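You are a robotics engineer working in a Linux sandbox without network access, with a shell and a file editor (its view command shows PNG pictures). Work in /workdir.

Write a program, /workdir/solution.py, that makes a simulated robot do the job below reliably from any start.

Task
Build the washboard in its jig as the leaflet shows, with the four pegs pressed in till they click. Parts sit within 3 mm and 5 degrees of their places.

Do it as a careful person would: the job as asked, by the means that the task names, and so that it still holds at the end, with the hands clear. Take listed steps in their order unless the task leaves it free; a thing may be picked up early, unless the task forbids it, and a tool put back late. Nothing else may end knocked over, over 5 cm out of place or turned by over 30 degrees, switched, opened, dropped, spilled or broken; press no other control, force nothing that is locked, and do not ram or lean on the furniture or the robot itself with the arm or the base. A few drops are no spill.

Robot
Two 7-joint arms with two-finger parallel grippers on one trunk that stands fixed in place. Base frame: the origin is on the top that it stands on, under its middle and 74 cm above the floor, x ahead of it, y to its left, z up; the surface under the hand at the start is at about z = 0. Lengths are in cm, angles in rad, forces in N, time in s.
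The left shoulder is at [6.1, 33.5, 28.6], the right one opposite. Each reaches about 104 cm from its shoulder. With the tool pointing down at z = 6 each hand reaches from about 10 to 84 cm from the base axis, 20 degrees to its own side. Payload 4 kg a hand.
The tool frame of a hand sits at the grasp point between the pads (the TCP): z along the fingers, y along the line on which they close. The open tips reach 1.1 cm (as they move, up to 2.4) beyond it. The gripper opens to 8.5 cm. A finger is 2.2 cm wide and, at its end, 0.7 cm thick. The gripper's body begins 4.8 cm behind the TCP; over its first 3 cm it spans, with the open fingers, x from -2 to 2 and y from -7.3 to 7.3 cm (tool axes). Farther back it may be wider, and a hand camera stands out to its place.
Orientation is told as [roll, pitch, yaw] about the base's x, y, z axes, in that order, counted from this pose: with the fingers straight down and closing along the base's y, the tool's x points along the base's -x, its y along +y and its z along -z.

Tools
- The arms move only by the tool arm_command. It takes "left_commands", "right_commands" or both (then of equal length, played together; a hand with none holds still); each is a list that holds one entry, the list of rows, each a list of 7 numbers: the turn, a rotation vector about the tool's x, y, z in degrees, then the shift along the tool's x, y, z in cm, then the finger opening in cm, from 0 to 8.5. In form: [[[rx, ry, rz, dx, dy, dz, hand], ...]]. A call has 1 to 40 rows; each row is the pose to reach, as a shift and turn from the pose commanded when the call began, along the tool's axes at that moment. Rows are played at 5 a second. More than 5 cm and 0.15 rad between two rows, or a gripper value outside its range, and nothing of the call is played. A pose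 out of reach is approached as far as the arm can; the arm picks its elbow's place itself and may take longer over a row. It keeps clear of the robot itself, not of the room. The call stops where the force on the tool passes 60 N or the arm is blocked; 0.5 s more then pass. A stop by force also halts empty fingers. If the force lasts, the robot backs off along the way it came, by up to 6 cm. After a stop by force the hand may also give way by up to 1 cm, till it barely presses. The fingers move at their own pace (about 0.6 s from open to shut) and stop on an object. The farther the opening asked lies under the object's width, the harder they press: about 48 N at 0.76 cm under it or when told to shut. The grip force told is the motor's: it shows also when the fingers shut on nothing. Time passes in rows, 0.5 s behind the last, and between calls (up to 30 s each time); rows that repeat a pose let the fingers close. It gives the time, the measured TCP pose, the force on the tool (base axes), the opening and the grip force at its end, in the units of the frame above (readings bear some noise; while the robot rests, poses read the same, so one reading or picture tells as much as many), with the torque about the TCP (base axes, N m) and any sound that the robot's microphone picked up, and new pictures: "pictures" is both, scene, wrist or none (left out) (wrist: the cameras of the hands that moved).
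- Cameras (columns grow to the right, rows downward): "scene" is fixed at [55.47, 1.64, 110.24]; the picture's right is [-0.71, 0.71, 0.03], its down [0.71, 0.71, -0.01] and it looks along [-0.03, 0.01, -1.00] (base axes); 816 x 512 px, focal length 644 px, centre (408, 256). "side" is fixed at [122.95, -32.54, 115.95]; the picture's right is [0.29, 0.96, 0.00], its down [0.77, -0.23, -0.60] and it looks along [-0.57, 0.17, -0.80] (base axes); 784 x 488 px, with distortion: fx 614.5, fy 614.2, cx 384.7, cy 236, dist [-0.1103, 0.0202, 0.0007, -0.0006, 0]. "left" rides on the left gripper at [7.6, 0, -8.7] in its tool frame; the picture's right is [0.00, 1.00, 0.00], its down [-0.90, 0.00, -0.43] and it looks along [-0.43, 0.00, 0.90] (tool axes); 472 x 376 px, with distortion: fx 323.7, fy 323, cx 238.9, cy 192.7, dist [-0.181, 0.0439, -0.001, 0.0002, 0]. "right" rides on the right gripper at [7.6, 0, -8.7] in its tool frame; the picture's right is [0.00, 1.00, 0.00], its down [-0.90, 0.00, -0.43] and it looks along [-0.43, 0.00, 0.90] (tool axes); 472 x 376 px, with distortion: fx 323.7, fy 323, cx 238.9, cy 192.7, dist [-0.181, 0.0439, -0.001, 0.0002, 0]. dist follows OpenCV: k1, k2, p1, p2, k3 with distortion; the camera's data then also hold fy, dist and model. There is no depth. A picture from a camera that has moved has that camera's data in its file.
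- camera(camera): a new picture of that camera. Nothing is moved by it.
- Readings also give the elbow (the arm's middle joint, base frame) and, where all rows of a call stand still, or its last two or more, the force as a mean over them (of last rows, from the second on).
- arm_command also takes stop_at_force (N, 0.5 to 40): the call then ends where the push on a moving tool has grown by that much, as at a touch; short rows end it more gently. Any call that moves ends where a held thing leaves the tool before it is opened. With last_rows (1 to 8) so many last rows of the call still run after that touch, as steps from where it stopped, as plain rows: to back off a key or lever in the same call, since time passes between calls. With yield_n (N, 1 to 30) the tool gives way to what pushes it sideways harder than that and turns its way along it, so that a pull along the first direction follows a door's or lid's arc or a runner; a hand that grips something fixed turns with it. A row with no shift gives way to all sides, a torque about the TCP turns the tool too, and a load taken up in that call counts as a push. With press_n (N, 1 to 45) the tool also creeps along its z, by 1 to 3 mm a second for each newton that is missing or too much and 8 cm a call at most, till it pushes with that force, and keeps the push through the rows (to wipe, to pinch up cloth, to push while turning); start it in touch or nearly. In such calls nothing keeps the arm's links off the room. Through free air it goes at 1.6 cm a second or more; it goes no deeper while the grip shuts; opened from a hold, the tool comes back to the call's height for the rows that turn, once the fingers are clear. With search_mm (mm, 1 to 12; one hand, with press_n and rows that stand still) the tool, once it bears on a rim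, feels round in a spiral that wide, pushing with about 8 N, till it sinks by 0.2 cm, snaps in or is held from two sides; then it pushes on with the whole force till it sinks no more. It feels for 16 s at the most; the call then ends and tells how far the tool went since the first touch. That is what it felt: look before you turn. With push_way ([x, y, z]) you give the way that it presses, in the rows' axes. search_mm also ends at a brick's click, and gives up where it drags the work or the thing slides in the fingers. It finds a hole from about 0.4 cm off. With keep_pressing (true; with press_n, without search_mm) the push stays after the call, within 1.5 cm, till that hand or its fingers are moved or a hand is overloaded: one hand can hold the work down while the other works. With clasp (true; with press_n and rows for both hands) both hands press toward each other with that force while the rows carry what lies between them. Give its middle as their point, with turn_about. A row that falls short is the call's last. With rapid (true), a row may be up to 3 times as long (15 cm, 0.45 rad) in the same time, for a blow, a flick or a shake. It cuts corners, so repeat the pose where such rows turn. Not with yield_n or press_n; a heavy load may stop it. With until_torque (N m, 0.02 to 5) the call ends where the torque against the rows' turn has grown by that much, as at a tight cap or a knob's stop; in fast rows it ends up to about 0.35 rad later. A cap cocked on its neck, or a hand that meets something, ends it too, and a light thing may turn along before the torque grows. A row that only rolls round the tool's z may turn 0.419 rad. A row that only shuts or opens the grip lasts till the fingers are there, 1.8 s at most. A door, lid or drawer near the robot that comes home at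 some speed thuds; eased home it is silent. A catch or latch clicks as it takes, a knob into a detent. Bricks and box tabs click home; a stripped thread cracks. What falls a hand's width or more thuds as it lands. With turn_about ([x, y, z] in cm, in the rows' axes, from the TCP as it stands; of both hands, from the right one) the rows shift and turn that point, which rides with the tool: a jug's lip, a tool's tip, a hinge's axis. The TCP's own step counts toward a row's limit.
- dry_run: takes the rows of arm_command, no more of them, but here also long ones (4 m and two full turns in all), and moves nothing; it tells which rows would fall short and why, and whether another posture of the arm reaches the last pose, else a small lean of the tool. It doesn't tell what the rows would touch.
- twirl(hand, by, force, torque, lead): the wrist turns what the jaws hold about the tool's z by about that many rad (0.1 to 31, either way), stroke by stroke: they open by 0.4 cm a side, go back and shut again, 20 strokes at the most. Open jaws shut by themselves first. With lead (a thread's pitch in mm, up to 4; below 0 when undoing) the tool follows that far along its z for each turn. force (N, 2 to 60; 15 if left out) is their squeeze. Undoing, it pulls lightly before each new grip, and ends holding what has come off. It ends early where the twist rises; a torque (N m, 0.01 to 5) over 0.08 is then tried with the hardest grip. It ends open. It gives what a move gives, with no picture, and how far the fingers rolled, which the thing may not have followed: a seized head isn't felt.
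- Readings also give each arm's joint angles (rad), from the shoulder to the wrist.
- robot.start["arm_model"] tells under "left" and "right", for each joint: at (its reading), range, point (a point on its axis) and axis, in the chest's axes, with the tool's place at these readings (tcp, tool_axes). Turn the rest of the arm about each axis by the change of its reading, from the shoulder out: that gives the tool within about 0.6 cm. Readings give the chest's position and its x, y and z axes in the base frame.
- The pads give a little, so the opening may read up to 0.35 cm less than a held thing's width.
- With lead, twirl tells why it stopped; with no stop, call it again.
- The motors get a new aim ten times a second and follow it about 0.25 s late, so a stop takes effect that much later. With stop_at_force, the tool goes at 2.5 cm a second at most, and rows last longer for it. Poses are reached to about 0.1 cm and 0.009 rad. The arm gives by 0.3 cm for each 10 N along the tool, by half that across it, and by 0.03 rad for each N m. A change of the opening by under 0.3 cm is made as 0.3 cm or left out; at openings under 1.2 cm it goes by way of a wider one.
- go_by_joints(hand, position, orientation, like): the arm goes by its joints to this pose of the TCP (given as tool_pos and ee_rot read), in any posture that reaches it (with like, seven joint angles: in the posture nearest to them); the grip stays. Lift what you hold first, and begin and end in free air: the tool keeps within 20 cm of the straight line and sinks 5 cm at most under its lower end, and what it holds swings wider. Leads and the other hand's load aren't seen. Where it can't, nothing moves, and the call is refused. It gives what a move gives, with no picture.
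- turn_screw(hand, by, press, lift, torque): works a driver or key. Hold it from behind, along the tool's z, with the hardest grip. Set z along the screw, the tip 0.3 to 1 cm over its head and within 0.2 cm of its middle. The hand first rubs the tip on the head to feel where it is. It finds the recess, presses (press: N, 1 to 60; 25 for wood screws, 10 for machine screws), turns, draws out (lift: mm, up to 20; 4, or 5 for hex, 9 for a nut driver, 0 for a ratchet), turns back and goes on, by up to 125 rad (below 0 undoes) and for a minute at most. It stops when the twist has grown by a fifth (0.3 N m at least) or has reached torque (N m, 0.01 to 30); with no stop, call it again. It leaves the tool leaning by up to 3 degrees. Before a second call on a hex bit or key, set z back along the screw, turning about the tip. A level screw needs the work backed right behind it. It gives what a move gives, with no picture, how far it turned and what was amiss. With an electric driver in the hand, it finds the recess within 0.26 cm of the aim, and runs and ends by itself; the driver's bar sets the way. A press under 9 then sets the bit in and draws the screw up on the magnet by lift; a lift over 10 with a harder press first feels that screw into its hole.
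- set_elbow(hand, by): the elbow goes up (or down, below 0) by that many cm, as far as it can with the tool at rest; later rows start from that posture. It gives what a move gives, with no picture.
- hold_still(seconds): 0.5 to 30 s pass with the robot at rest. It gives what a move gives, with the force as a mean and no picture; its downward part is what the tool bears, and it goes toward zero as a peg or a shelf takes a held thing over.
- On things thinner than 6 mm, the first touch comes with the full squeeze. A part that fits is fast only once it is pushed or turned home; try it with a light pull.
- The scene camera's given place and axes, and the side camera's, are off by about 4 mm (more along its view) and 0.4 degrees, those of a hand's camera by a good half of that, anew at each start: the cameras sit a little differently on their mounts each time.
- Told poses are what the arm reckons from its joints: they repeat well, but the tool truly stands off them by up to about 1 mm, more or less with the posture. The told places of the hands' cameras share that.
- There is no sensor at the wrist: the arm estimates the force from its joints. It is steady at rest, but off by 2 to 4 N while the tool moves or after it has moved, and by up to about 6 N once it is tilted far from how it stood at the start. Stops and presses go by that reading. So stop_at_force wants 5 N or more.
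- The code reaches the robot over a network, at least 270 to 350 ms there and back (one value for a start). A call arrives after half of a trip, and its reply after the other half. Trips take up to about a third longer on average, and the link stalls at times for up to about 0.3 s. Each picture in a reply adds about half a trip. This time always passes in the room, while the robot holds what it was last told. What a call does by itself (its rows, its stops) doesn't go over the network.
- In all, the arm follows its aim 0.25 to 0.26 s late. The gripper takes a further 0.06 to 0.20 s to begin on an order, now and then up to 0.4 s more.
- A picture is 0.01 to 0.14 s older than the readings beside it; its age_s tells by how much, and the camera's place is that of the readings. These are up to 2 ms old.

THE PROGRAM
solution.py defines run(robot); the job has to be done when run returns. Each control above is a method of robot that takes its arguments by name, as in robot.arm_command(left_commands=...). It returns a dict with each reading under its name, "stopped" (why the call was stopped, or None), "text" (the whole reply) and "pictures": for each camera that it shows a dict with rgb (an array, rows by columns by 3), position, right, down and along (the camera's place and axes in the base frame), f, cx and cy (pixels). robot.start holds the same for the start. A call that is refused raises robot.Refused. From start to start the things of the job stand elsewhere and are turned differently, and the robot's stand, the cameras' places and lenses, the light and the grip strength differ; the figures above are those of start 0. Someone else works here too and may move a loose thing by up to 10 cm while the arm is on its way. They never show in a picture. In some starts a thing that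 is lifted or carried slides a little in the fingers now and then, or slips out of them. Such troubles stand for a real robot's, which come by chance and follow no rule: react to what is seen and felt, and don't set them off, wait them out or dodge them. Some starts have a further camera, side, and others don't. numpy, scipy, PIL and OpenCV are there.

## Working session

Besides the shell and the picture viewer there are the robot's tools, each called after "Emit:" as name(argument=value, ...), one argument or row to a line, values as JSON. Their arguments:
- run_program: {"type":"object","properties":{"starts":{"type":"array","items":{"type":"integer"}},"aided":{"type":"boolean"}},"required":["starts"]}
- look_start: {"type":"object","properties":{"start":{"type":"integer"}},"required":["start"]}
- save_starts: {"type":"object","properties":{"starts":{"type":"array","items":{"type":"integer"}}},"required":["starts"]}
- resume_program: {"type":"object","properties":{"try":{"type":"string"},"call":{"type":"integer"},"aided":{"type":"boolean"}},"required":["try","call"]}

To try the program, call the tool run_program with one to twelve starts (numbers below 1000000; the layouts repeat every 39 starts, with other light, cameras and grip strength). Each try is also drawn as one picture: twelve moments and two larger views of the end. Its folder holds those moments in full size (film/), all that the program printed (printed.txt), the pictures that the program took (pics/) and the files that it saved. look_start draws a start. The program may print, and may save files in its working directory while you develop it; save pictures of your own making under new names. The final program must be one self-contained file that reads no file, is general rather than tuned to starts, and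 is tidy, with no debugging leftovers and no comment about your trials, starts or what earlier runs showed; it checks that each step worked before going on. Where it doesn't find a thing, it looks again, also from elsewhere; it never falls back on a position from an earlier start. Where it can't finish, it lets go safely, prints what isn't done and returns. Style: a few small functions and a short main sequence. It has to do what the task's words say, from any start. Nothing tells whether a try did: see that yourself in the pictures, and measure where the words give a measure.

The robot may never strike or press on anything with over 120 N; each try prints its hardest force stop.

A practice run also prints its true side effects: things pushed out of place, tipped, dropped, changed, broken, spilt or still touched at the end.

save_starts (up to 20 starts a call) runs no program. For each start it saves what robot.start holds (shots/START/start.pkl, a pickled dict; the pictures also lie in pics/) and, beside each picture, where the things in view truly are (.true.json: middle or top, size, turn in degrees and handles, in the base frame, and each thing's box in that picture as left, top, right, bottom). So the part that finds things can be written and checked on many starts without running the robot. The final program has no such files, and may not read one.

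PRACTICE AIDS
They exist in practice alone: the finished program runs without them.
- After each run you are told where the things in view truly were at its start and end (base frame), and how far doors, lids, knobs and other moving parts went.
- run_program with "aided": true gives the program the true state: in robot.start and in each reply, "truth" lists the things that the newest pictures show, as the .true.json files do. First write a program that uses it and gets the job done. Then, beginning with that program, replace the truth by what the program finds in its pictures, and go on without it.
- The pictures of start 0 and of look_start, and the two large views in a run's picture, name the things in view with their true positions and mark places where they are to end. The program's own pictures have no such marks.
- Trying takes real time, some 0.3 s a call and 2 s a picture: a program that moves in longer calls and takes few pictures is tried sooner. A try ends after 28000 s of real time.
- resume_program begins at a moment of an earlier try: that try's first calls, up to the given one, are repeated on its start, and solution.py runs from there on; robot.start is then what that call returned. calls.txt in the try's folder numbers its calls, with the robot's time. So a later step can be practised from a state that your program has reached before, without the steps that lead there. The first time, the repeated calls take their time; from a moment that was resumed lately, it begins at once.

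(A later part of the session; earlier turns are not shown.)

```bash
cd /workdir; ls runs/040_start200 runs/040_start200/film; cat rawviews.py
```

```text
runs/040_start200:
calls.txt
film
film.png
pics
printed.txt
solution.py

runs/040_start200/film:
00_0s.png
01_58s.png
02_146s.png
03_230s.png
04_378s.png
05_586s.png
06_908s.png
07_1122s.png
08_1385s.png
09_1707s.png
10_2212s.png
11_2655s.png
"""views of an unlogged run from its pics folder"""
from showfit import *
import json
from PIL import Image
CAM=None
def raw(d,call):
    f=glob.glob(f'{d}/pics/{call:03d}_*.json')[0];j=json.load(open(f));j['rgb']=np.array(Image.open(f[:-4]+'png').convert('RGB'))
    hand=f[:-5].split('_')[-1];a=Arm(Fake(0),hand);tool=View(j).told@inv(a.camera)
    v=View(j,np.eye(4),tool,placed(tool,finger_boxes(8.5)));v.pic=j;v.hand=hand;v.n=call;return v
def calls(d,lo,hi): return sorted(c for c in {int(os.path.basename(f).split('_')[0]) for f in glob.glob(d+'/pics/*.json')} if lo<=c<=hi)
if __name__=='__main__':
    d=rundir(sys.argv[1]);C=calls(d,int(sys.argv[2]),int(sys.argv[3]));print(C)
    mont([bgr(raw(d,c).pic['rgb']) for c in C],'v/a.png',4,.8,[str(c) for c in C])
```

```bash
cd /workdir && cat src/70_work.py
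```

```text
# ---------------------------------------------------------------- planning a move

SPARE = 1.2                                        # how much wider than a part the fingers are beside it
EITHER_WAY = [np.eye(4), turn(z=np.pi)]
FEET = {"leg": 1.0, "rail": RAIL_END, "peg": PEG_HALF, **dict.fromkeys(BOARDS, BOARD_HALF_HEIGHT)}   # below the origin

# How to move a part: the pose that it is taken to have, the tool's pose in its frame, the openings of the fingers
# on it and beside it, and its turn in the seat.
Plan = namedtuple("Plan", "part pose arm grasp openings way")


class Seat:
    """A place for a part.

    supports are the things that bear it, and where() gives its pose on them; it may be let go at
    any of the turns of that pose. It goes in by depth, and meets the supports at spots along its x.
    """

    def __init__(self, kind, supports, where, turns, depth, spots=(0,)):
        self.kind, self.supports, self.where, self.turns, self.depth = kind, supports, where, turns, depth
        self.spots = spots
        self.feet = np.array([(x, 0, -FEET[kind]) for x in spots])


def grasp_set(width, ways, spare=SPARE):
    """From pairs of a pose of the finger tips and what speaks against it: tool poses, costs and the openings."""
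    tips, costs = map(np.array, zip(*ways))
    return tips @ shift(z=-tip_reach(width)), costs + 0.6 * (SPARE - spare), (width, width + spare)


def from_above(z, tilts=(0, -0.25, 0.25), x=0.0, cost=0.0):
    return [(shift(x, z=z) @ way @ DOWN @ turn(y=tilt), cost + abs(tilt)) for way, tilt in product(EITHER_WAY, tilts)]


def aslant(about, slants, spins, depths, sides=(0,), cost=0.0):
    """The finger tips by depths beyond the origin of a frame, with the hand at slants in degrees to its z."""
    return [(about @ spin @ turn(y=slant) @ DOWN @ shift(side, z=depth) @ way,
             cost + 0.3 * min(slant, 0.5) + 0.7 * (max(depths) - depth) + 0.5 * abs(side))
            for slant, spin, depth, side, way in product(np.radians(slants), spins, depths, sides, EITHER_WAY)]


LYING = (45, 60, 75, 90, 105)
ASIDE = (0, -0.35, 0.35, -0.7, 0.7)
BY_ITS_FACES = grasp_set(0.6, from_above(BOARD_HALF_HEIGHT - 3.4))
BY_ITS_EDGES = [way for z, slant in product((0, -2, -4), (60, 75, 90, 105))    # a tip's corner passes its mid-plane
                for way in aslant(shift(0, 1.1 * abs(np.cos(np.radians(slant))), z), [slant], [AROUND[6]],
                                  (0.9, 0.6, 0.35, 0.19), cost=1 - 0.05 * z)]
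BY_ITS_SIDES = [way for x, z in product((0, -2, 2, -4, 4), (-0.6, -0.3, 0, 0.3))
                for way in from_above(z, (0, -0.25, 0.25, -0.5, 0.5), x, 0.1 * abs(x) + z + 0.6)]
BY_ITS_BODY = [way for z in (2.5, 0.5, 4.5)
               for way in aslant(shift(z=z), LYING, AROUND[::6], (0.9, 0.5, 0.1), cost=1.5 + 0.1 * abs(z - 2.5))]
BY_ITS_HEAD = aslant(shift(z=0.45), (0, 30, *LYING, 120, 135, 150, 165), AROUND, (0.75, 0.5, 0.3), ASIDE)
BY_HEAD_AND_TIP = [way for spin, skew in product(AROUND, np.radians([0, -35, 35, -55, 55]))
                   for way in aslant(spin @ turn(np.pi / 2) @ turn(z=skew), [0], [np.eye(4)], (0.75, 0.5, 0.3), ASIDE,
                                     cost=1 + abs(skew))]
GRASPS = {
    "leg": [grasp_set(3.2, BY_ITS_SIDES, spare) for spare in (SPARE, 0.5)],
    "rail": [grasp_set(2.4, from_above(RAIL_END - 5.6)),
             *(grasp_set(2.4, BY_ITS_BODY, spare) for spare in (SPARE, 0.5))],
    "head board": [BY_ITS_FACES, *(grasp_set(5.9, BY_ITS_EDGES, spare) for spare in (SPARE, 0.5))],
    "ribbed panel": [BY_ITS_FACES],
    "peg": [grasp_set(width, ways, spare)
            for width, ways in ((1.9, BY_ITS_HEAD), (2.3, BY_HEAD_AND_TIP)) for spare in (SPARE, 0.35)],
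}


def strain(bench, arm, part, poses, openings, rise):
    """For tool poses at a part: below 0 if the arm is easy there and higher by rise, infinite if it can't be there."""
    room, free, higher = np.zeros(len(poses)), np.full(len(poses), 0.2), poses.copy()
    higher[:, 2, 3] += rise
    able = (poses[:, 2, 2] < 0.05) & (np.abs(poses[:, 2, 1]) < 0.45)
    if able.any():
        room[able] = np.minimum(arm.posture(poses[able])[3], arm.posture(higher[able])[3])
    able = room > 0
    for opening in openings:
        if able.any():
            free[able] = np.minimum(free[able], arm.clearance(poses[able], opening, bench.solids(arm, part)))
            able &= free > 0.02
    return np.where(able, arm.across(poses) - np.minimum(room, 0.5) - free, np.inf)


def awkwardness(bench, arm, part, seat, tools):
    """For the tool at each turn of a seat: a cost for a poor view of it, and for letting go above it."""
    cost = 0.9 * np.sqrt(np.array(seat.turns)[:, 2, 3]) + 0.6 * np.maximum(-tools[:, 2, 0], 0) * bool(seat.supports)
    if seat.kind == "rail" and seat.supports:
        foot, boxes = apply(seat.where(), [(x, 0, -4.5) for x in (-1.3, 1.3)]), bench.boxes(part)
        cost += [hidden(eye + 2 * UP, foot, boxes).mean() for eye in (tools @ arm.camera)[:, :3, 3]]
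    return cost


def plan(bench, parts, seat, arms=None):
    """The best plan to bring one of the parts to the seat; None if there is no way."""
    goals, rises = seat.where() @ np.array(seat.turns), seat.depth + 1 - np.array(seat.turns)[:, 2, 3]
    flips = [np.eye(4)] + [turn(*np.pi * axis) for axis in np.eye(3) if seat.kind in BOARDS and parts[0].fallen]
    best, least = None, np.inf
    for (grasps, costs, openings), part, flip, arm in product(GRASPS[seat.kind], parts, flips, arms or bench.arms):
        if costs.min() - 1.4 >= least:
            continue
        pose = part.pose @ flip
        taking = costs + strain(bench, arm, part, pose @ grasps, openings, 4)
        taking += sum(np.abs((pose @ grasps - tool) * [1, 1, 1, 0.2]).max((1, 2)) < 0.2 for tool in bench.tried)
        for k in np.argsort(taking)[:np.isfinite(taking).sum()]:
            if taking[k] - 0.7 >= least:
                break
            tools = goals @ grasps[k]
            total = taking[k] + strain(bench, arm, part, tools, openings, rises)
            if total.min() < least:
                total += awkwardness(bench, arm, part, seat, tools)
            j = total.argmin()
            ends = shift(z=4) @ pose @ grasps[k], shift(z=rises[j]) @ tools[j]
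            load = placed(inv(grasps[k]), part.shape.boxes)
            if (total[j] < least and route(arm, *ends, bench.solids(arm, part), openings[1], load, [0.5])
                    and route(arm, bench.lookout(arm, 0), ends[0], bench.solids(arm), openings[1], [], [0.5])):
                best, least = Plan(part, pose, arm, grasps[k], openings, seat.turns[j]), total[j]
    return best


# ---------------------------------------------------------------- taking a part


def not_there(bench, part, support=0.0):
    """Doubt the part's place, twice over if nothing speaks for it."""
    bench.refuted += [Thing(part.kind, part.pose)] * (2 if support < 0.3 else 1)
    return Stuck(f"the {part.kind} is not where it was", part)


def right_way_up(bench, rail):
    """The pose of a fallen rail that has its z toward the end with the hole; if both are hidden, each gets its turn."""
    def likely(pose):
        hole = Thing("hole", pose @ shift(z=RAIL_END))
        if abs(pose[2, 2]) > 0.8:
            return pose[2, 2]
        views = bench.look_closely(bench.arms, hole.pose[:3, 3], 17, rail, facing=pose[:3, 2])
        return fit(views, hole, (0.15, 0.15, 0.1, 0.01, 0.01, 0.01), bench.boxes(), reaches=(4, 2, 2))[1] or 0.45

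    return max([rail.pose @ turn(y=np.pi), rail.pose], key=likely)


def look_at_part(bench, part, seat):
    """Measure a loose part from near, if may be with the hand as it is to take it."""
    rough = None if part.fallen else plan(bench, [part], seat)
    if part.kind == "peg":
        views = bench.look_closely(bench.arms, head_of(part.pose), 17, part)
        pose, support = peg_at(views, head_of(part.pose), bench.boxes(part)) if views else (None, 0)
    elif rough:
        pose, support = best_fit(bench.look_over(rough.arm, rough.pose @ rough.grasp, 9), part, bench.boxes(part))
    else:
        pose, support = best_fit(bench.look_closely(bench.arms, part.pose[:3, 3], 23, part), part, bench.boxes(part))
    if support < (0.42 if part.kind == "peg" else 0.35):
        raise not_there(bench, part, support)
    part.pose = pose
    if part.kind == "rail" and part.fallen:
        part.pose = right_way_up(bench, part)


def grip(bench, choice):
    """Close the fingers on the part."""
    part, arm, grasp = choice.part, choice.arm, choice.grasp
    part.pose, arm.width = choice.pose, choice.openings[0]
    bench.tried.append(part.pose @ grasp)
    arm.set_opening(choice.openings[1])
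    bench.travel(arm, arm.raised(part.pose @ grasp, 3 if part.kind == "peg" else 7))
    if not bench.measure([arm.look()], part, (0.5, 0.5, 0.003, 0.001, 0.001, 0.03), frame(part.pose[:3, 3])):
        raise Stuck(f"the {part.kind} has moved", part)
    take = part.pose @ grasp
    if not arm.feel(take, 10, step=0.4):
        if distance(arm.pose, take) > 0.6:
            raise Stuck(f"the fingers met something beside the {part.kind}")
        arm.play([shift(z=0.1) @ take])
    arm.set_opening(0)
    if abs(arm.gap - arm.width + 0.1) > 0.3:
        raise Stuck(f"the fingers missed the {part.kind}")
    square = untwist(inv(arm.pose) @ take) * [1, 0, 1, 0, 1, 0]     # the pads centre the part and set it square
    arm.load, arm.hold, part.source = part, twist(square) @ inv(grasp), part.pose


def pick(bench, choice):
    """Take the part and lift it clear of its holder."""
    part, arm = choice.part, choice.arm
    grip(bench, choice)
    bench.measure_load(arm, 1 if part.fallen else (2, 1, 0.05, 1, 0.05, 1))
    low, height = arm.aim, part.pose[2, 3]
    if not (arm.feel(shift(z=4) @ low, 30, step=0.5) and load_seen(bench, arm) and part.pose[2, 3] > height + 2.5):
        arm.feel(low, 8, step=0.3)
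        release(arm)
        raise Stuck(f"the {part.kind} did not come up with the hand")


def load_seen(bench, arm):
    """Measure the load, if need be again from higher up; True if a picture bears it out."""
    for _ in range(2):
        if bench.measure_load(arm):
            return True
        arm.go(arm.raised(arm.aim, 2))
    return bench.measure_load(arm)


def release(arm):
    arm.load = None
    arm.set_opening(arm.width + SPARE)
    arm.go(arm.raised(arm.aim, 6))


def set_down(bench, arm, pose):
    """Set the load down on something flat, at this pose."""
    bench.travel(arm, arm.raised(pose @ inv(arm.hold), 3.5))
    bench.measure_load(arm)
    if arm.feel(shift(z=1) @ pose @ inv(arm.hold), 8, step=0.4):
        arm.feel(shift(z=-0.1) @ pose @ inv(arm.hold), 6)
    arm.load.fallen = True
    release(arm)


# How a part is set down: the height of its origin, its lie, and the turns of it that are as good.
RESTS = {"leg": (1, np.eye(4), [np.eye(4)]), "rail": (RAIL_END, np.eye(4), EITHER_WAY),
         "peg": (PEG_HEAD, turn(y=np.pi / 2), AROUND)}


def resting_places(bench, part):
    """Seats for the part on the free part of the leg tray, those with most room around them first."""
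    for tray in bench.all("leg tray") if part.kind in RESTS else []:
        height, lie, spins = RESTS[part.kind]
        places = np.array([shift(x, y, TRAY_TOP + height) @ yaw
                           for x, y, yaw in product((0, -6, 6, -12, 12), (0, -3, 3), AROUND[::2])])
        points = np.array([apply(place @ lie, box_points(part.shape.boxes)) for place in places])
        on_tray = (np.abs(points[..., :2]) < (19, 7)).all((1, 2))
        room = on_tray * gaps(apply(tray.pose, points), 0, bench.boxes(part, tray), 5)
        turns = [shift(z=drop) @ lie @ spin for drop, spin in product((0, 0.35, 0.7, 1.05), spins)]
        for place in tray.pose @ places[np.argsort(-room, kind="stable")[:min(24, np.sum(room > 1.5))]]:
            yield Seat(part.kind, [], place.copy, turns, 1)


def lay_out(bench, part, seat):
    """Set the part down so that a hand can take it to the seat; True if there was a way to."""
    lying = part.pose
    for rest in resting_places(bench, part):
        choice = plan(bench, [part], rest)
        part.pose = rest.where() @ rest.turns[0]
        onward = choice and plan(bench, [part], seat)
        part.pose = lying
        if onward:
            pick(bench, choice)
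            set_down(bench, choice.arm, rest.where() @ choice.way)
            return True
    return False


def hand_over(bench, part, seat):
    """Have one hand take a lying board and hold it out upright to the other; gives the other's plan, or None."""
    lying = part.pose
    for (z, x), (giver, taker) in product(product((20, 25, 30), (58, 50)), (bench.arms, bench.arms[::-1])):
        place = level(x, 0, z, np.pi * (giver.shoulder[1] < 0))
        held_out = Seat(part.kind, [], place.copy, [turn(z=yaw) for yaw in (0, -0.4, 0.4)], 1)
        giving = plan(bench, [part], held_out, [giver])
        part.pose = place @ giving.way if giving else lying
        taking = giving and plan(bench, [part], seat, [taker])
        part.pose = lying
        if taking:
            pick(bench, giving)
            bench.travel(giver, place @ giving.way @ inv(giver.hold))
            bench.measure_load(giver)
            grip(bench, taking._replace(pose=part.pose @ inv(place @ giving.way) @ taking.pose))
            giver.load, part.source = None, giving.pose
            giver.set_opening(giver.width + SPARE)
            giver.go(giver.aim @ shift(z=-8))
            return taking
    return None


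def ways_out(bench, part):
    """Level shifts that give a lying part more room for a hand, the best first."""
    middle, points, boxes = part.pose[:3, 3], box_points(part.boxes()), bench.boxes(part)
    points[:, 2] = points[:, 2].min() + 0.6
    shifts = np.array([length * way[:3, 0] for length, way in product((2, 4, 6, 9, 12), AROUND)])
    rooms = np.array([gaps(points + share * shifts[:, None], 0, boxes, 3) for share in np.linspace(0, 1, 7)])
    overhead = gaps((middle + 10 * UP + np.r_[shifts, [0 * UP]])[:, None], 0, boxes, 10)
    outward = middle - bench.all("jig")[0].pose[:3, 3]
    inward = norm(outward) - norm(outward + shifts, axis=1)
    gains = rooms[-1] - rooms[0] + 0.4 * (overhead[:-1] - overhead[-1]) + 0.03 * inward - 0.1 * norm(shifts, axis=1)
    gains[rooms.min(0) < rooms[0] - 0.2] = 0
    return shifts[np.argsort(-gains)[:np.sum(gains > 0)]]


def drag(bench, part):
    """Slide a lying part clear of what hems it in, with the shut fingers pressed on it; True if there was a way to."""
    if part.kind == "peg" or np.ptp(box_points(part.boxes())[:, 2]) > 7:
        return False
    thickness = {"leg": 1.0, "rail": 1.2}.get(part.kind, 0.3)
    poses = frame(part.pose[:3, 3] + (thickness + tip_reach(0)) * UP) @ np.array(AROUND) @ DOWN
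    arms = sorted(bench.arms, key=lambda arm: norm(arm.shoulder - part.pose[:3, 3]))
    for by, arm in product(ways_out(bench, part)[:12], arms):
        strains = np.max([strain(bench, arm, part, frame(share * by) @ poses, [0], 4) for share in (0, 0.5, 1)], axis=0)
        if np.isfinite(strains.min()):
            arm.opening, start = 0, poses[strains.argmin()]
            bench.travel(arm, arm.raised(start, 3))
            if arm.feel(shift(z=-1) @ start, 6):
                raise not_there(bench, part)
            arm.play([arm.aim] * 5 + line(arm.aim, frame(by) @ arm.aim, 0.65), press_n=8)
            part.pose, part.fallen = frame(by) @ part.pose, True
            arm.go(arm.raised(arm.aim, 6))
            return True
    return False


def tip_over(bench, leg):
    """Push over a leg that stands on edge, with the shut fingers rising along its face."""
    options, upright = [], level(*leg.pose[:3, 3], heading(leg.pose))
    for arm, way, spin in product(bench.arms, EITHER_WAY, EITHER_WAY):
        tips = np.array([upright @ way @ shift(0, y, z) for y, z in ((-2.4, -0.1), (-1.8, -0.1), (0.2, 1.7))])
        poses = tips @ spin @ DOWN @ shift(z=-tip_reach(0))
        flat = box_points(placed(upright @ way @ shift(y=2.6), leg.shape.boxes))
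        room = gaps(flat[None] * [1, 1, 0] + 2.2 * UP, 0, bench.boxes(leg))[0]
        options.append((strain(bench, arm, leg, poses, [0], 4).max() - room, arm, poses))
    cost, arm, poses = min(options, key=lambda option: option[0])
    if np.isfinite(cost):
        arm.opening = 0
        bench.travel(arm, arm.raised(poses[0], 4))
        if not all(arm.feel(pose, 8, step=0.3) for pose in poses):
            print("the fingers met something beside the leg")


def fetch(bench, seat):
    """Pick up a part for the seat, one that has fallen first; gives the plan for it."""
    parts = sorted(bench.all(seat.kind, False), key=lambda part: not part.fallen)
    if len(parts) > 1 and not parts[0].fallen:
        handiest = plan(bench, parts, seat)
        parts.sort(key=lambda part: not (handiest and part is handiest.part))
    for part in parts:
        if part.kind == "leg" and part.pose[2, 2] < 0.5:
            tip_over(bench, part)
            raise Stuck("the leg stood on edge", part)
        for tries in range(4):
            look_at_part(bench, part, seat)
            choice = plan(bench, [part], seat)
            if choice:
                pick(bench, choice)
                return choice
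            choice = part.kind == "head board" and part.fallen and hand_over(bench, part, seat)
            if choice:
                return choice
            if tries == 3 or not (lay_out(bench, part, seat) or drag(bench, part)):
                break
    raise Stuck(f"there is no {seat.kind} that a hand can take to its place")


# ---------------------------------------------------------------- seating a part


def measure_supports(bench, arm, seat, tool):
    """Measure what bears the seat, with the hand as it is to come there, else from where it can be seen."""
    spots = sorted(apply(seat.where(), seat.feet), key=lambda spot: norm(spot - arm.aim[:3, 3]))
    upright, height = tool[2, 2] < -0.8, seat.depth + (5 if seat.kind == "rail" else 3)
    if upright:
        shifts = [(spot - apply(tool, (4, 0, 0))) * [1, 1, 0] for spot in spots] if len(seat.supports) > 1 else [0 * UP]
        views = [view for by in shifts for view in bench.look_over(arm, frame(by) @ tool, height)]
        if all([bench.measure(views, support) for support in seat.supports]):
            return
    views = [view for spot in spots for view in bench.look_closely([arm], spot + seat.depth * UP, 17, *seat.supports)]
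    if not all([bench.measure(views, support) for support in seat.supports]):
        raise Stuck(f"what is to bear the {seat.kind} is not where it was")


def height_in(seat, arm):
    """How far the load is above its place, at the foot where it is highest."""
    return (apply(arm.pose @ arm.hold, seat.feet) - apply(seat.where(), seat.feet))[:, 2].max()


def lower(bench, arm, seat, height, force, step):
    """Feel straight down till the load is at this height above its place; True if it got there."""
    beyond_it = 0.45 if seat.kind == "peg" else 0.1      # a peg has to be pushed, and the arm gives
    arm.feel(shift(z=height - beyond_it - height_in(seat, arm)) @ arm.aim, force, step)
    bench.measure_load(arm)
    return height_in(seat, arm) < height + (0.7 if seat.kind in BOARDS else 0.3)    # grooves hide how a board lies


def ease_home(bench, arm, seat):
    """Push a load that sticks in its seat while it is moved a little to and fro; True if it went home."""
    nudges = [shift(x, y) for x, y in ((0, 0), (0, 0.2), (0, -0.2), (0.2, 0), (-0.2, 0), (0, 0))]
    rows = [seat.where() @ nudge @ inv(seat.where()) @ arm.aim for nudge in nudges for _ in range(4)]
    arm.play(rows, press_n=18, push_way=(-arm.aim[2, :3]).tolist())
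    bench.measure_load(arm)
    return height_in(seat, arm) < 0.2


def sidle(arm, seat, tool):
    """Take a board in between the tenons, to this tool pose: one corner first, which nudges its rail aside."""
    foot, slant = tool @ arm.hold @ shift(z=-BOARD_HALF_HEIGHT), 1 / np.ptp(seat.spots)
    steps = ((-0.3, 2.2, slant), (-0.3, 1.35, slant), (0.25, 1.35, slant), (0.25, 0.5, 0), (0, 0.5, 0))
    first, *others = (foot @ shift(x, z=z) @ turn(y=lean) @ inv(foot) @ tool for x, z, lean in steps)
    arm.go(first)
    return all(arm.feel(pose, 8, step=0.25) for pose in others)


def pecks(seat, ring):
    """Small changes of a seat's pose to try in turn: none, then those on a ring."""
    pitch = ring * 0.1
    angles = np.linspace(0, 2 * np.pi, 4 * ring + 3)[1:]
    shifts = [shift(pitch * np.cos(angle), pitch * np.sin(angle)) for angle in angles]
    turns = [turn(z=side * 2 * pitch / np.ptp(seat.spots)) for side in (-1, 1) if len(seat.spots) > 1]
    return [np.eye(4), *turns, *shifts] if ring else [np.eye(4)] * 2


def insert(bench, arm, seat, way):
    """Lower the load into its seat; if it catches, lift it and try again, later on a little to one side."""
    def tool(height, peck=np.eye(4)):
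        return shift(z=height - end) @ seat.where() @ peck @ way @ inv(arm.hold)

    def goes_in(peck):
        if grooved and not sidle(arm, seat, tool(hover, peck)):
            return False
        arm.settle(tool(hover, peck), apply(arm.hold, seat.feet))
        if not lower(bench, arm, seat, entry, 14 if seat.kind == "peg" else 8, 0.1):
            return False
        return not entry or lower(bench, arm, seat, end, 18, 0.3) or (not end and ease_home(bench, arm, seat))

    grooved = seat.kind in BOARDS and seat.supports
    hover = seat.depth + (-1.4 if grooved else 0.25)
    entry, end = max(0, seat.depth - (3 if seat.kind in BOARDS else 0.5)), way[2, 3]
    for ring in (0, 1, 2):
        if seat.supports:
            measure_supports(bench, arm, seat, tool(0))
        bench.measure_load(arm)
        bench.travel(arm, arm.raised(tool(seat.depth), 2.5))
        if not load_seen(bench, arm):
            raise Stuck(f"the {seat.kind} has turned in the hand")
        for peck in pecks(seat, ring):
            if goes_in(peck):
                return
            arm.go(shift(z=seat.depth + 0.8 - height_in(seat, arm)) @ arm.aim, step=1)
    raise Stuck(f"the {seat.kind} does not go into its place")


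def sits(bench, arms, part, seat, views=()):
    """Look whether the part sits in the seat, and if so count it as built."""
    before, spread = part.pose, (0.05 if part.kind in BOARDS else 0.3, 0.3, 0.3, 0.01, 0.015, 0.05)
    part.pose = seat.where()
    top = part.pose[:3, 3] + FEET[part.kind] * UP
    seen = bench.measure(views, part, spread) or bench.measure(bench.look_closely(arms, top, 20, part), part, spread)
    off = inv(seat.where()) @ part.pose
    part.built = seen and norm(apply(off, seat.feet) - seat.feet, axis=1).max() < 0.33 and abs(heading(off)) < 0.09
    part.pose = seat.where() @ level(*off[:2, 3], 0, heading(off)) if part.built else part.pose if seen else before
    return part.built


def bring(bench, seat):
    """Bring a loose part into the seat; gives the arm that holds it there."""
    bench.hints = [Thing(seat.kind, shift(z=share * seat.depth) @ seat.where()) for share in (0, 0.5, 1)]
    choice = fetch(bench, seat)
    insert(bench, choice.arm, seat, choice.way)
    return choice.arm


def built_in(bench, seat):
    return next((part for part in bench.all(seat.kind, True) if distance(part.pose, seat.where()) < 2), None)


def put_in(bench, seat):
    """Fill the seat, unless a part has slipped into it, and see that the part sits; gives the part."""
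    for part in bench.all(seat.kind, False):
        if distance(part.pose, seat.where()) < 1 and sits(bench, bench.arms, part, seat):
            return part
    arm = bring(bench, seat)
    part = arm.load
    release(arm)
    part.pose, part.fallen = seat.where(), True
    if not sits(bench, [arm], part, seat, bench.look_over(arm, arm.aim, 3)):
        raise Stuck(f"the {part.kind} does not sit in its place", part)
    return part
```

```bash
cd /workdir && cat src/80_pegs.py src/90_main.py
```

```text
# ---------------------------------------------------------------- pegs


def start_peg(bench, seat):
    """Put a peg so far into the hole that it stays there; gives the peg."""
    arm = bring(bench, seat)
    peg, arm.load.built = arm.load, True
    release(arm)
    return peg


def above_peg(bench, peg):
    """The arm that is easiest with its shut fingers just over the peg, and its pose there."""
    poses = frame(peg.pose[:3, 3] + (PEG_HALF + tip_reach(0) + 0.8) * UP) @ np.array(AROUND) @ DOWN
    costs = {(arm, k): distance(arm.aim, pose) / 100 + angle_between(arm.aim, pose) / 10 - min(room, 0.5)
             for arm in bench.arms for k, (pose, room) in enumerate(zip(poses, arm.posture(poses)[3]))}
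    arm, k = min(costs, key=costs.get)
    return arm, poses[k]


def press(bench, peg, hole):
    """Press the peg with the shut fingers, harder and harder, till it clicks."""
    arm, above = above_peg(bench, peg)
    home = hole.pose[2, 3] + PEG_HALF + tip_reach(0) - 0.04
    arm.opening = 0
    bench.travel(arm, arm.raised(above, 2))
    arm.settle(above, np.array([tip_reach(0) * UP]))
    if arm.feel(shift(z=home - 0.7 - above[2, 3]) @ arm.aim, 6):
        raise Stuck("there is no peg in the hole", peg)
    for force in (20, 32, 45):
        arm.play([arm.aim] * 10, press_n=force)
        clicked = "snap" in str(arm.reply.get("heard"))
        if clicked:
            break
    peg.pressed = abs(arm.pose[2, 3] - home) < (0.4 if clicked else 0.15)
    peg.pose = hole.pose @ shift(z=0.1)
    arm.go(shift(z=2) @ above)
    if not peg.pressed:
        raise Stuck("the peg does not go home", peg)


# ---------------------------------------------------------------- the job

ATTEMPTS = 8                                       # at one step of the leaflet


def in_jig(jig):
    return Seat("leg", [jig], lambda: jig.pose @ shift(z=JIG_TOP + 1), [np.eye(4)], 1.2, (-15, 15))


def in_mortise(leg, x):
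    return Seat("rail", [leg], lambda: leg.pose @ shift(x, z=1 + RAIL_BODY), EITHER_WAY, RAIL_END - RAIL_BODY)


def lined_up(things, spots, z):
    """The level pose, z higher than the things, whose x axis best has them at these spots."""
    places = np.array([thing.pose[:3, 3] for thing in things])
    along = (spots - np.mean(spots)) @ places
    return level(*places.mean(0) + z * UP, np.arctan2(along[1], along[0])) @ shift(-np.mean(spots))


def in_grooves(kind, rails):
    spots = np.array([-0.5, 0.5]) * distance(rails[0].pose, rails[1].pose)
    height = BOARD_HALF_HEIGHT - RAIL_BODY
    return Seat(kind, rails, lambda: lined_up(rails, spots, height), EITHER_WAY, RAIL_BODY + RAIL_END, spots)


def on_tenons(holes):
    """The leg sticks just short of the rails' shoulders while it is held, and settles once it is let go."""
    depth = RAIL_END - RAIL_BODY
    return Seat("leg", holes, lambda: lined_up(holes, MORTISES, 1 - depth), [shift(z=0.4)], depth, MORTISES)


def in_hole(hole, depth=0.5):
    """A peg that is only started."""
    return Seat("peg", [hole], lambda: hole.pose @ shift(z=PEG_HALF - depth), AROUND, depth)


def build(bench):
    """Do those steps of the leaflet that are still to do."""
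    def fill(seat, step=put_in):
        return built_in(bench, seat) or step(bench, seat)

    if bench.missing("jig"):
        raise Stuck("the jig is not to be found")
    leg = fill(in_jig(*bench.all("jig")))
    rails = [fill(in_mortise(leg, x)) for x in MORTISES]
    fill(in_grooves("head board", rails[:2]))
    fill(in_grooves("ribbed panel", rails[2:]))
    holes = [Thing("hole", rail.pose @ shift(z=RAIL_END)) for rail in rails]
    fill(on_tenons(holes))
    if not bench.all("peg"):
        survey(bench)
    for hole in holes:
        peg = fill(in_hole(hole), start_peg)
        if not peg.pressed:
            press(bench, peg, hole)


def attempt(step, bench, *more):
    """Run a step; if it does not work out, say why and give False."""
    try:
        step(bench, *more)
        return True
    except (Stuck, bench.robot.Refused) as trouble:
        print(trouble)
        if isinstance(trouble, Stuck) and trouble.astray:
            bench.forget(trouble.astray)
        return False


def put_back(bench, arm):
    """Put the load back where it was taken."""
    part = arm.load
    if part.fallen or part.kind == "leg":
        set_down(bench, arm, part.source)
    else:
        insert(bench, arm, Seat(part.kind, [], lambda: part.source, [], 2.4), np.eye(4))
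        release(arm)


def let_go(bench, arm):
    """Lower the load till something bears it, and let it go."""
    part = arm.load
    arm.feel(shift(z=-box_points(part.boxes())[:, 2].min()) @ arm.aim, 6, step=0.3)
    part.fallen = True
    release(arm)


def withdraw(bench, arm):
    """Raise the empty hand and bring it to rest."""
    if arm.opening == 0:
        arm.set_opening(min(arm.gap + SPARE, OPEN))
    arm.rise_to(32)
    if not attempt(Bench.rest, bench, arm):
        arm.rise_to(44)
        arm.go_by_joints(bench.lookout(arm, 0))


def back_off(bench):
    """Put back what a hand holds, and bring both arms to rest."""
    for arm in bench.arms:
        for step in (put_back, let_go):
            if arm.load:
                attempt(step, bench, arm)
    for arm in bench.arms:
        if distance(arm.aim, bench.lookout(arm, 0)) > 1:
            attempt(withdraw, bench, arm)


def still_to_do(bench):
    done = [thing.kind for thing in bench.things if thing.built and (thing.kind != "peg" or thing.pressed)]
    left = {kind: COUNTS.get(kind, 1) - done.count(kind) for kind in ("leg", "rail", *BOARDS, "peg")}
    return ", ".join(f"{count} x {kind}" for kind, count in left.items() if count)


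def finish(bench):
    """Build, and after each trouble look the table over and go on, as long as that leads somewhere."""
    failures = Counter()
    while failures[still_to_do(bench)] < ATTEMPTS:
        back_off(bench)
        if attempt(survey, bench) and attempt(build, bench):
            break
        failures[still_to_do(bench)] += 1
    back_off(bench)
    print(f"not in place: {still_to_do(bench)}" if still_to_do(bench) else "the washboard is built")


def run(robot):
    bench = Bench(robot)
    attempt(Bench.wake, bench)
    finish(bench)
```

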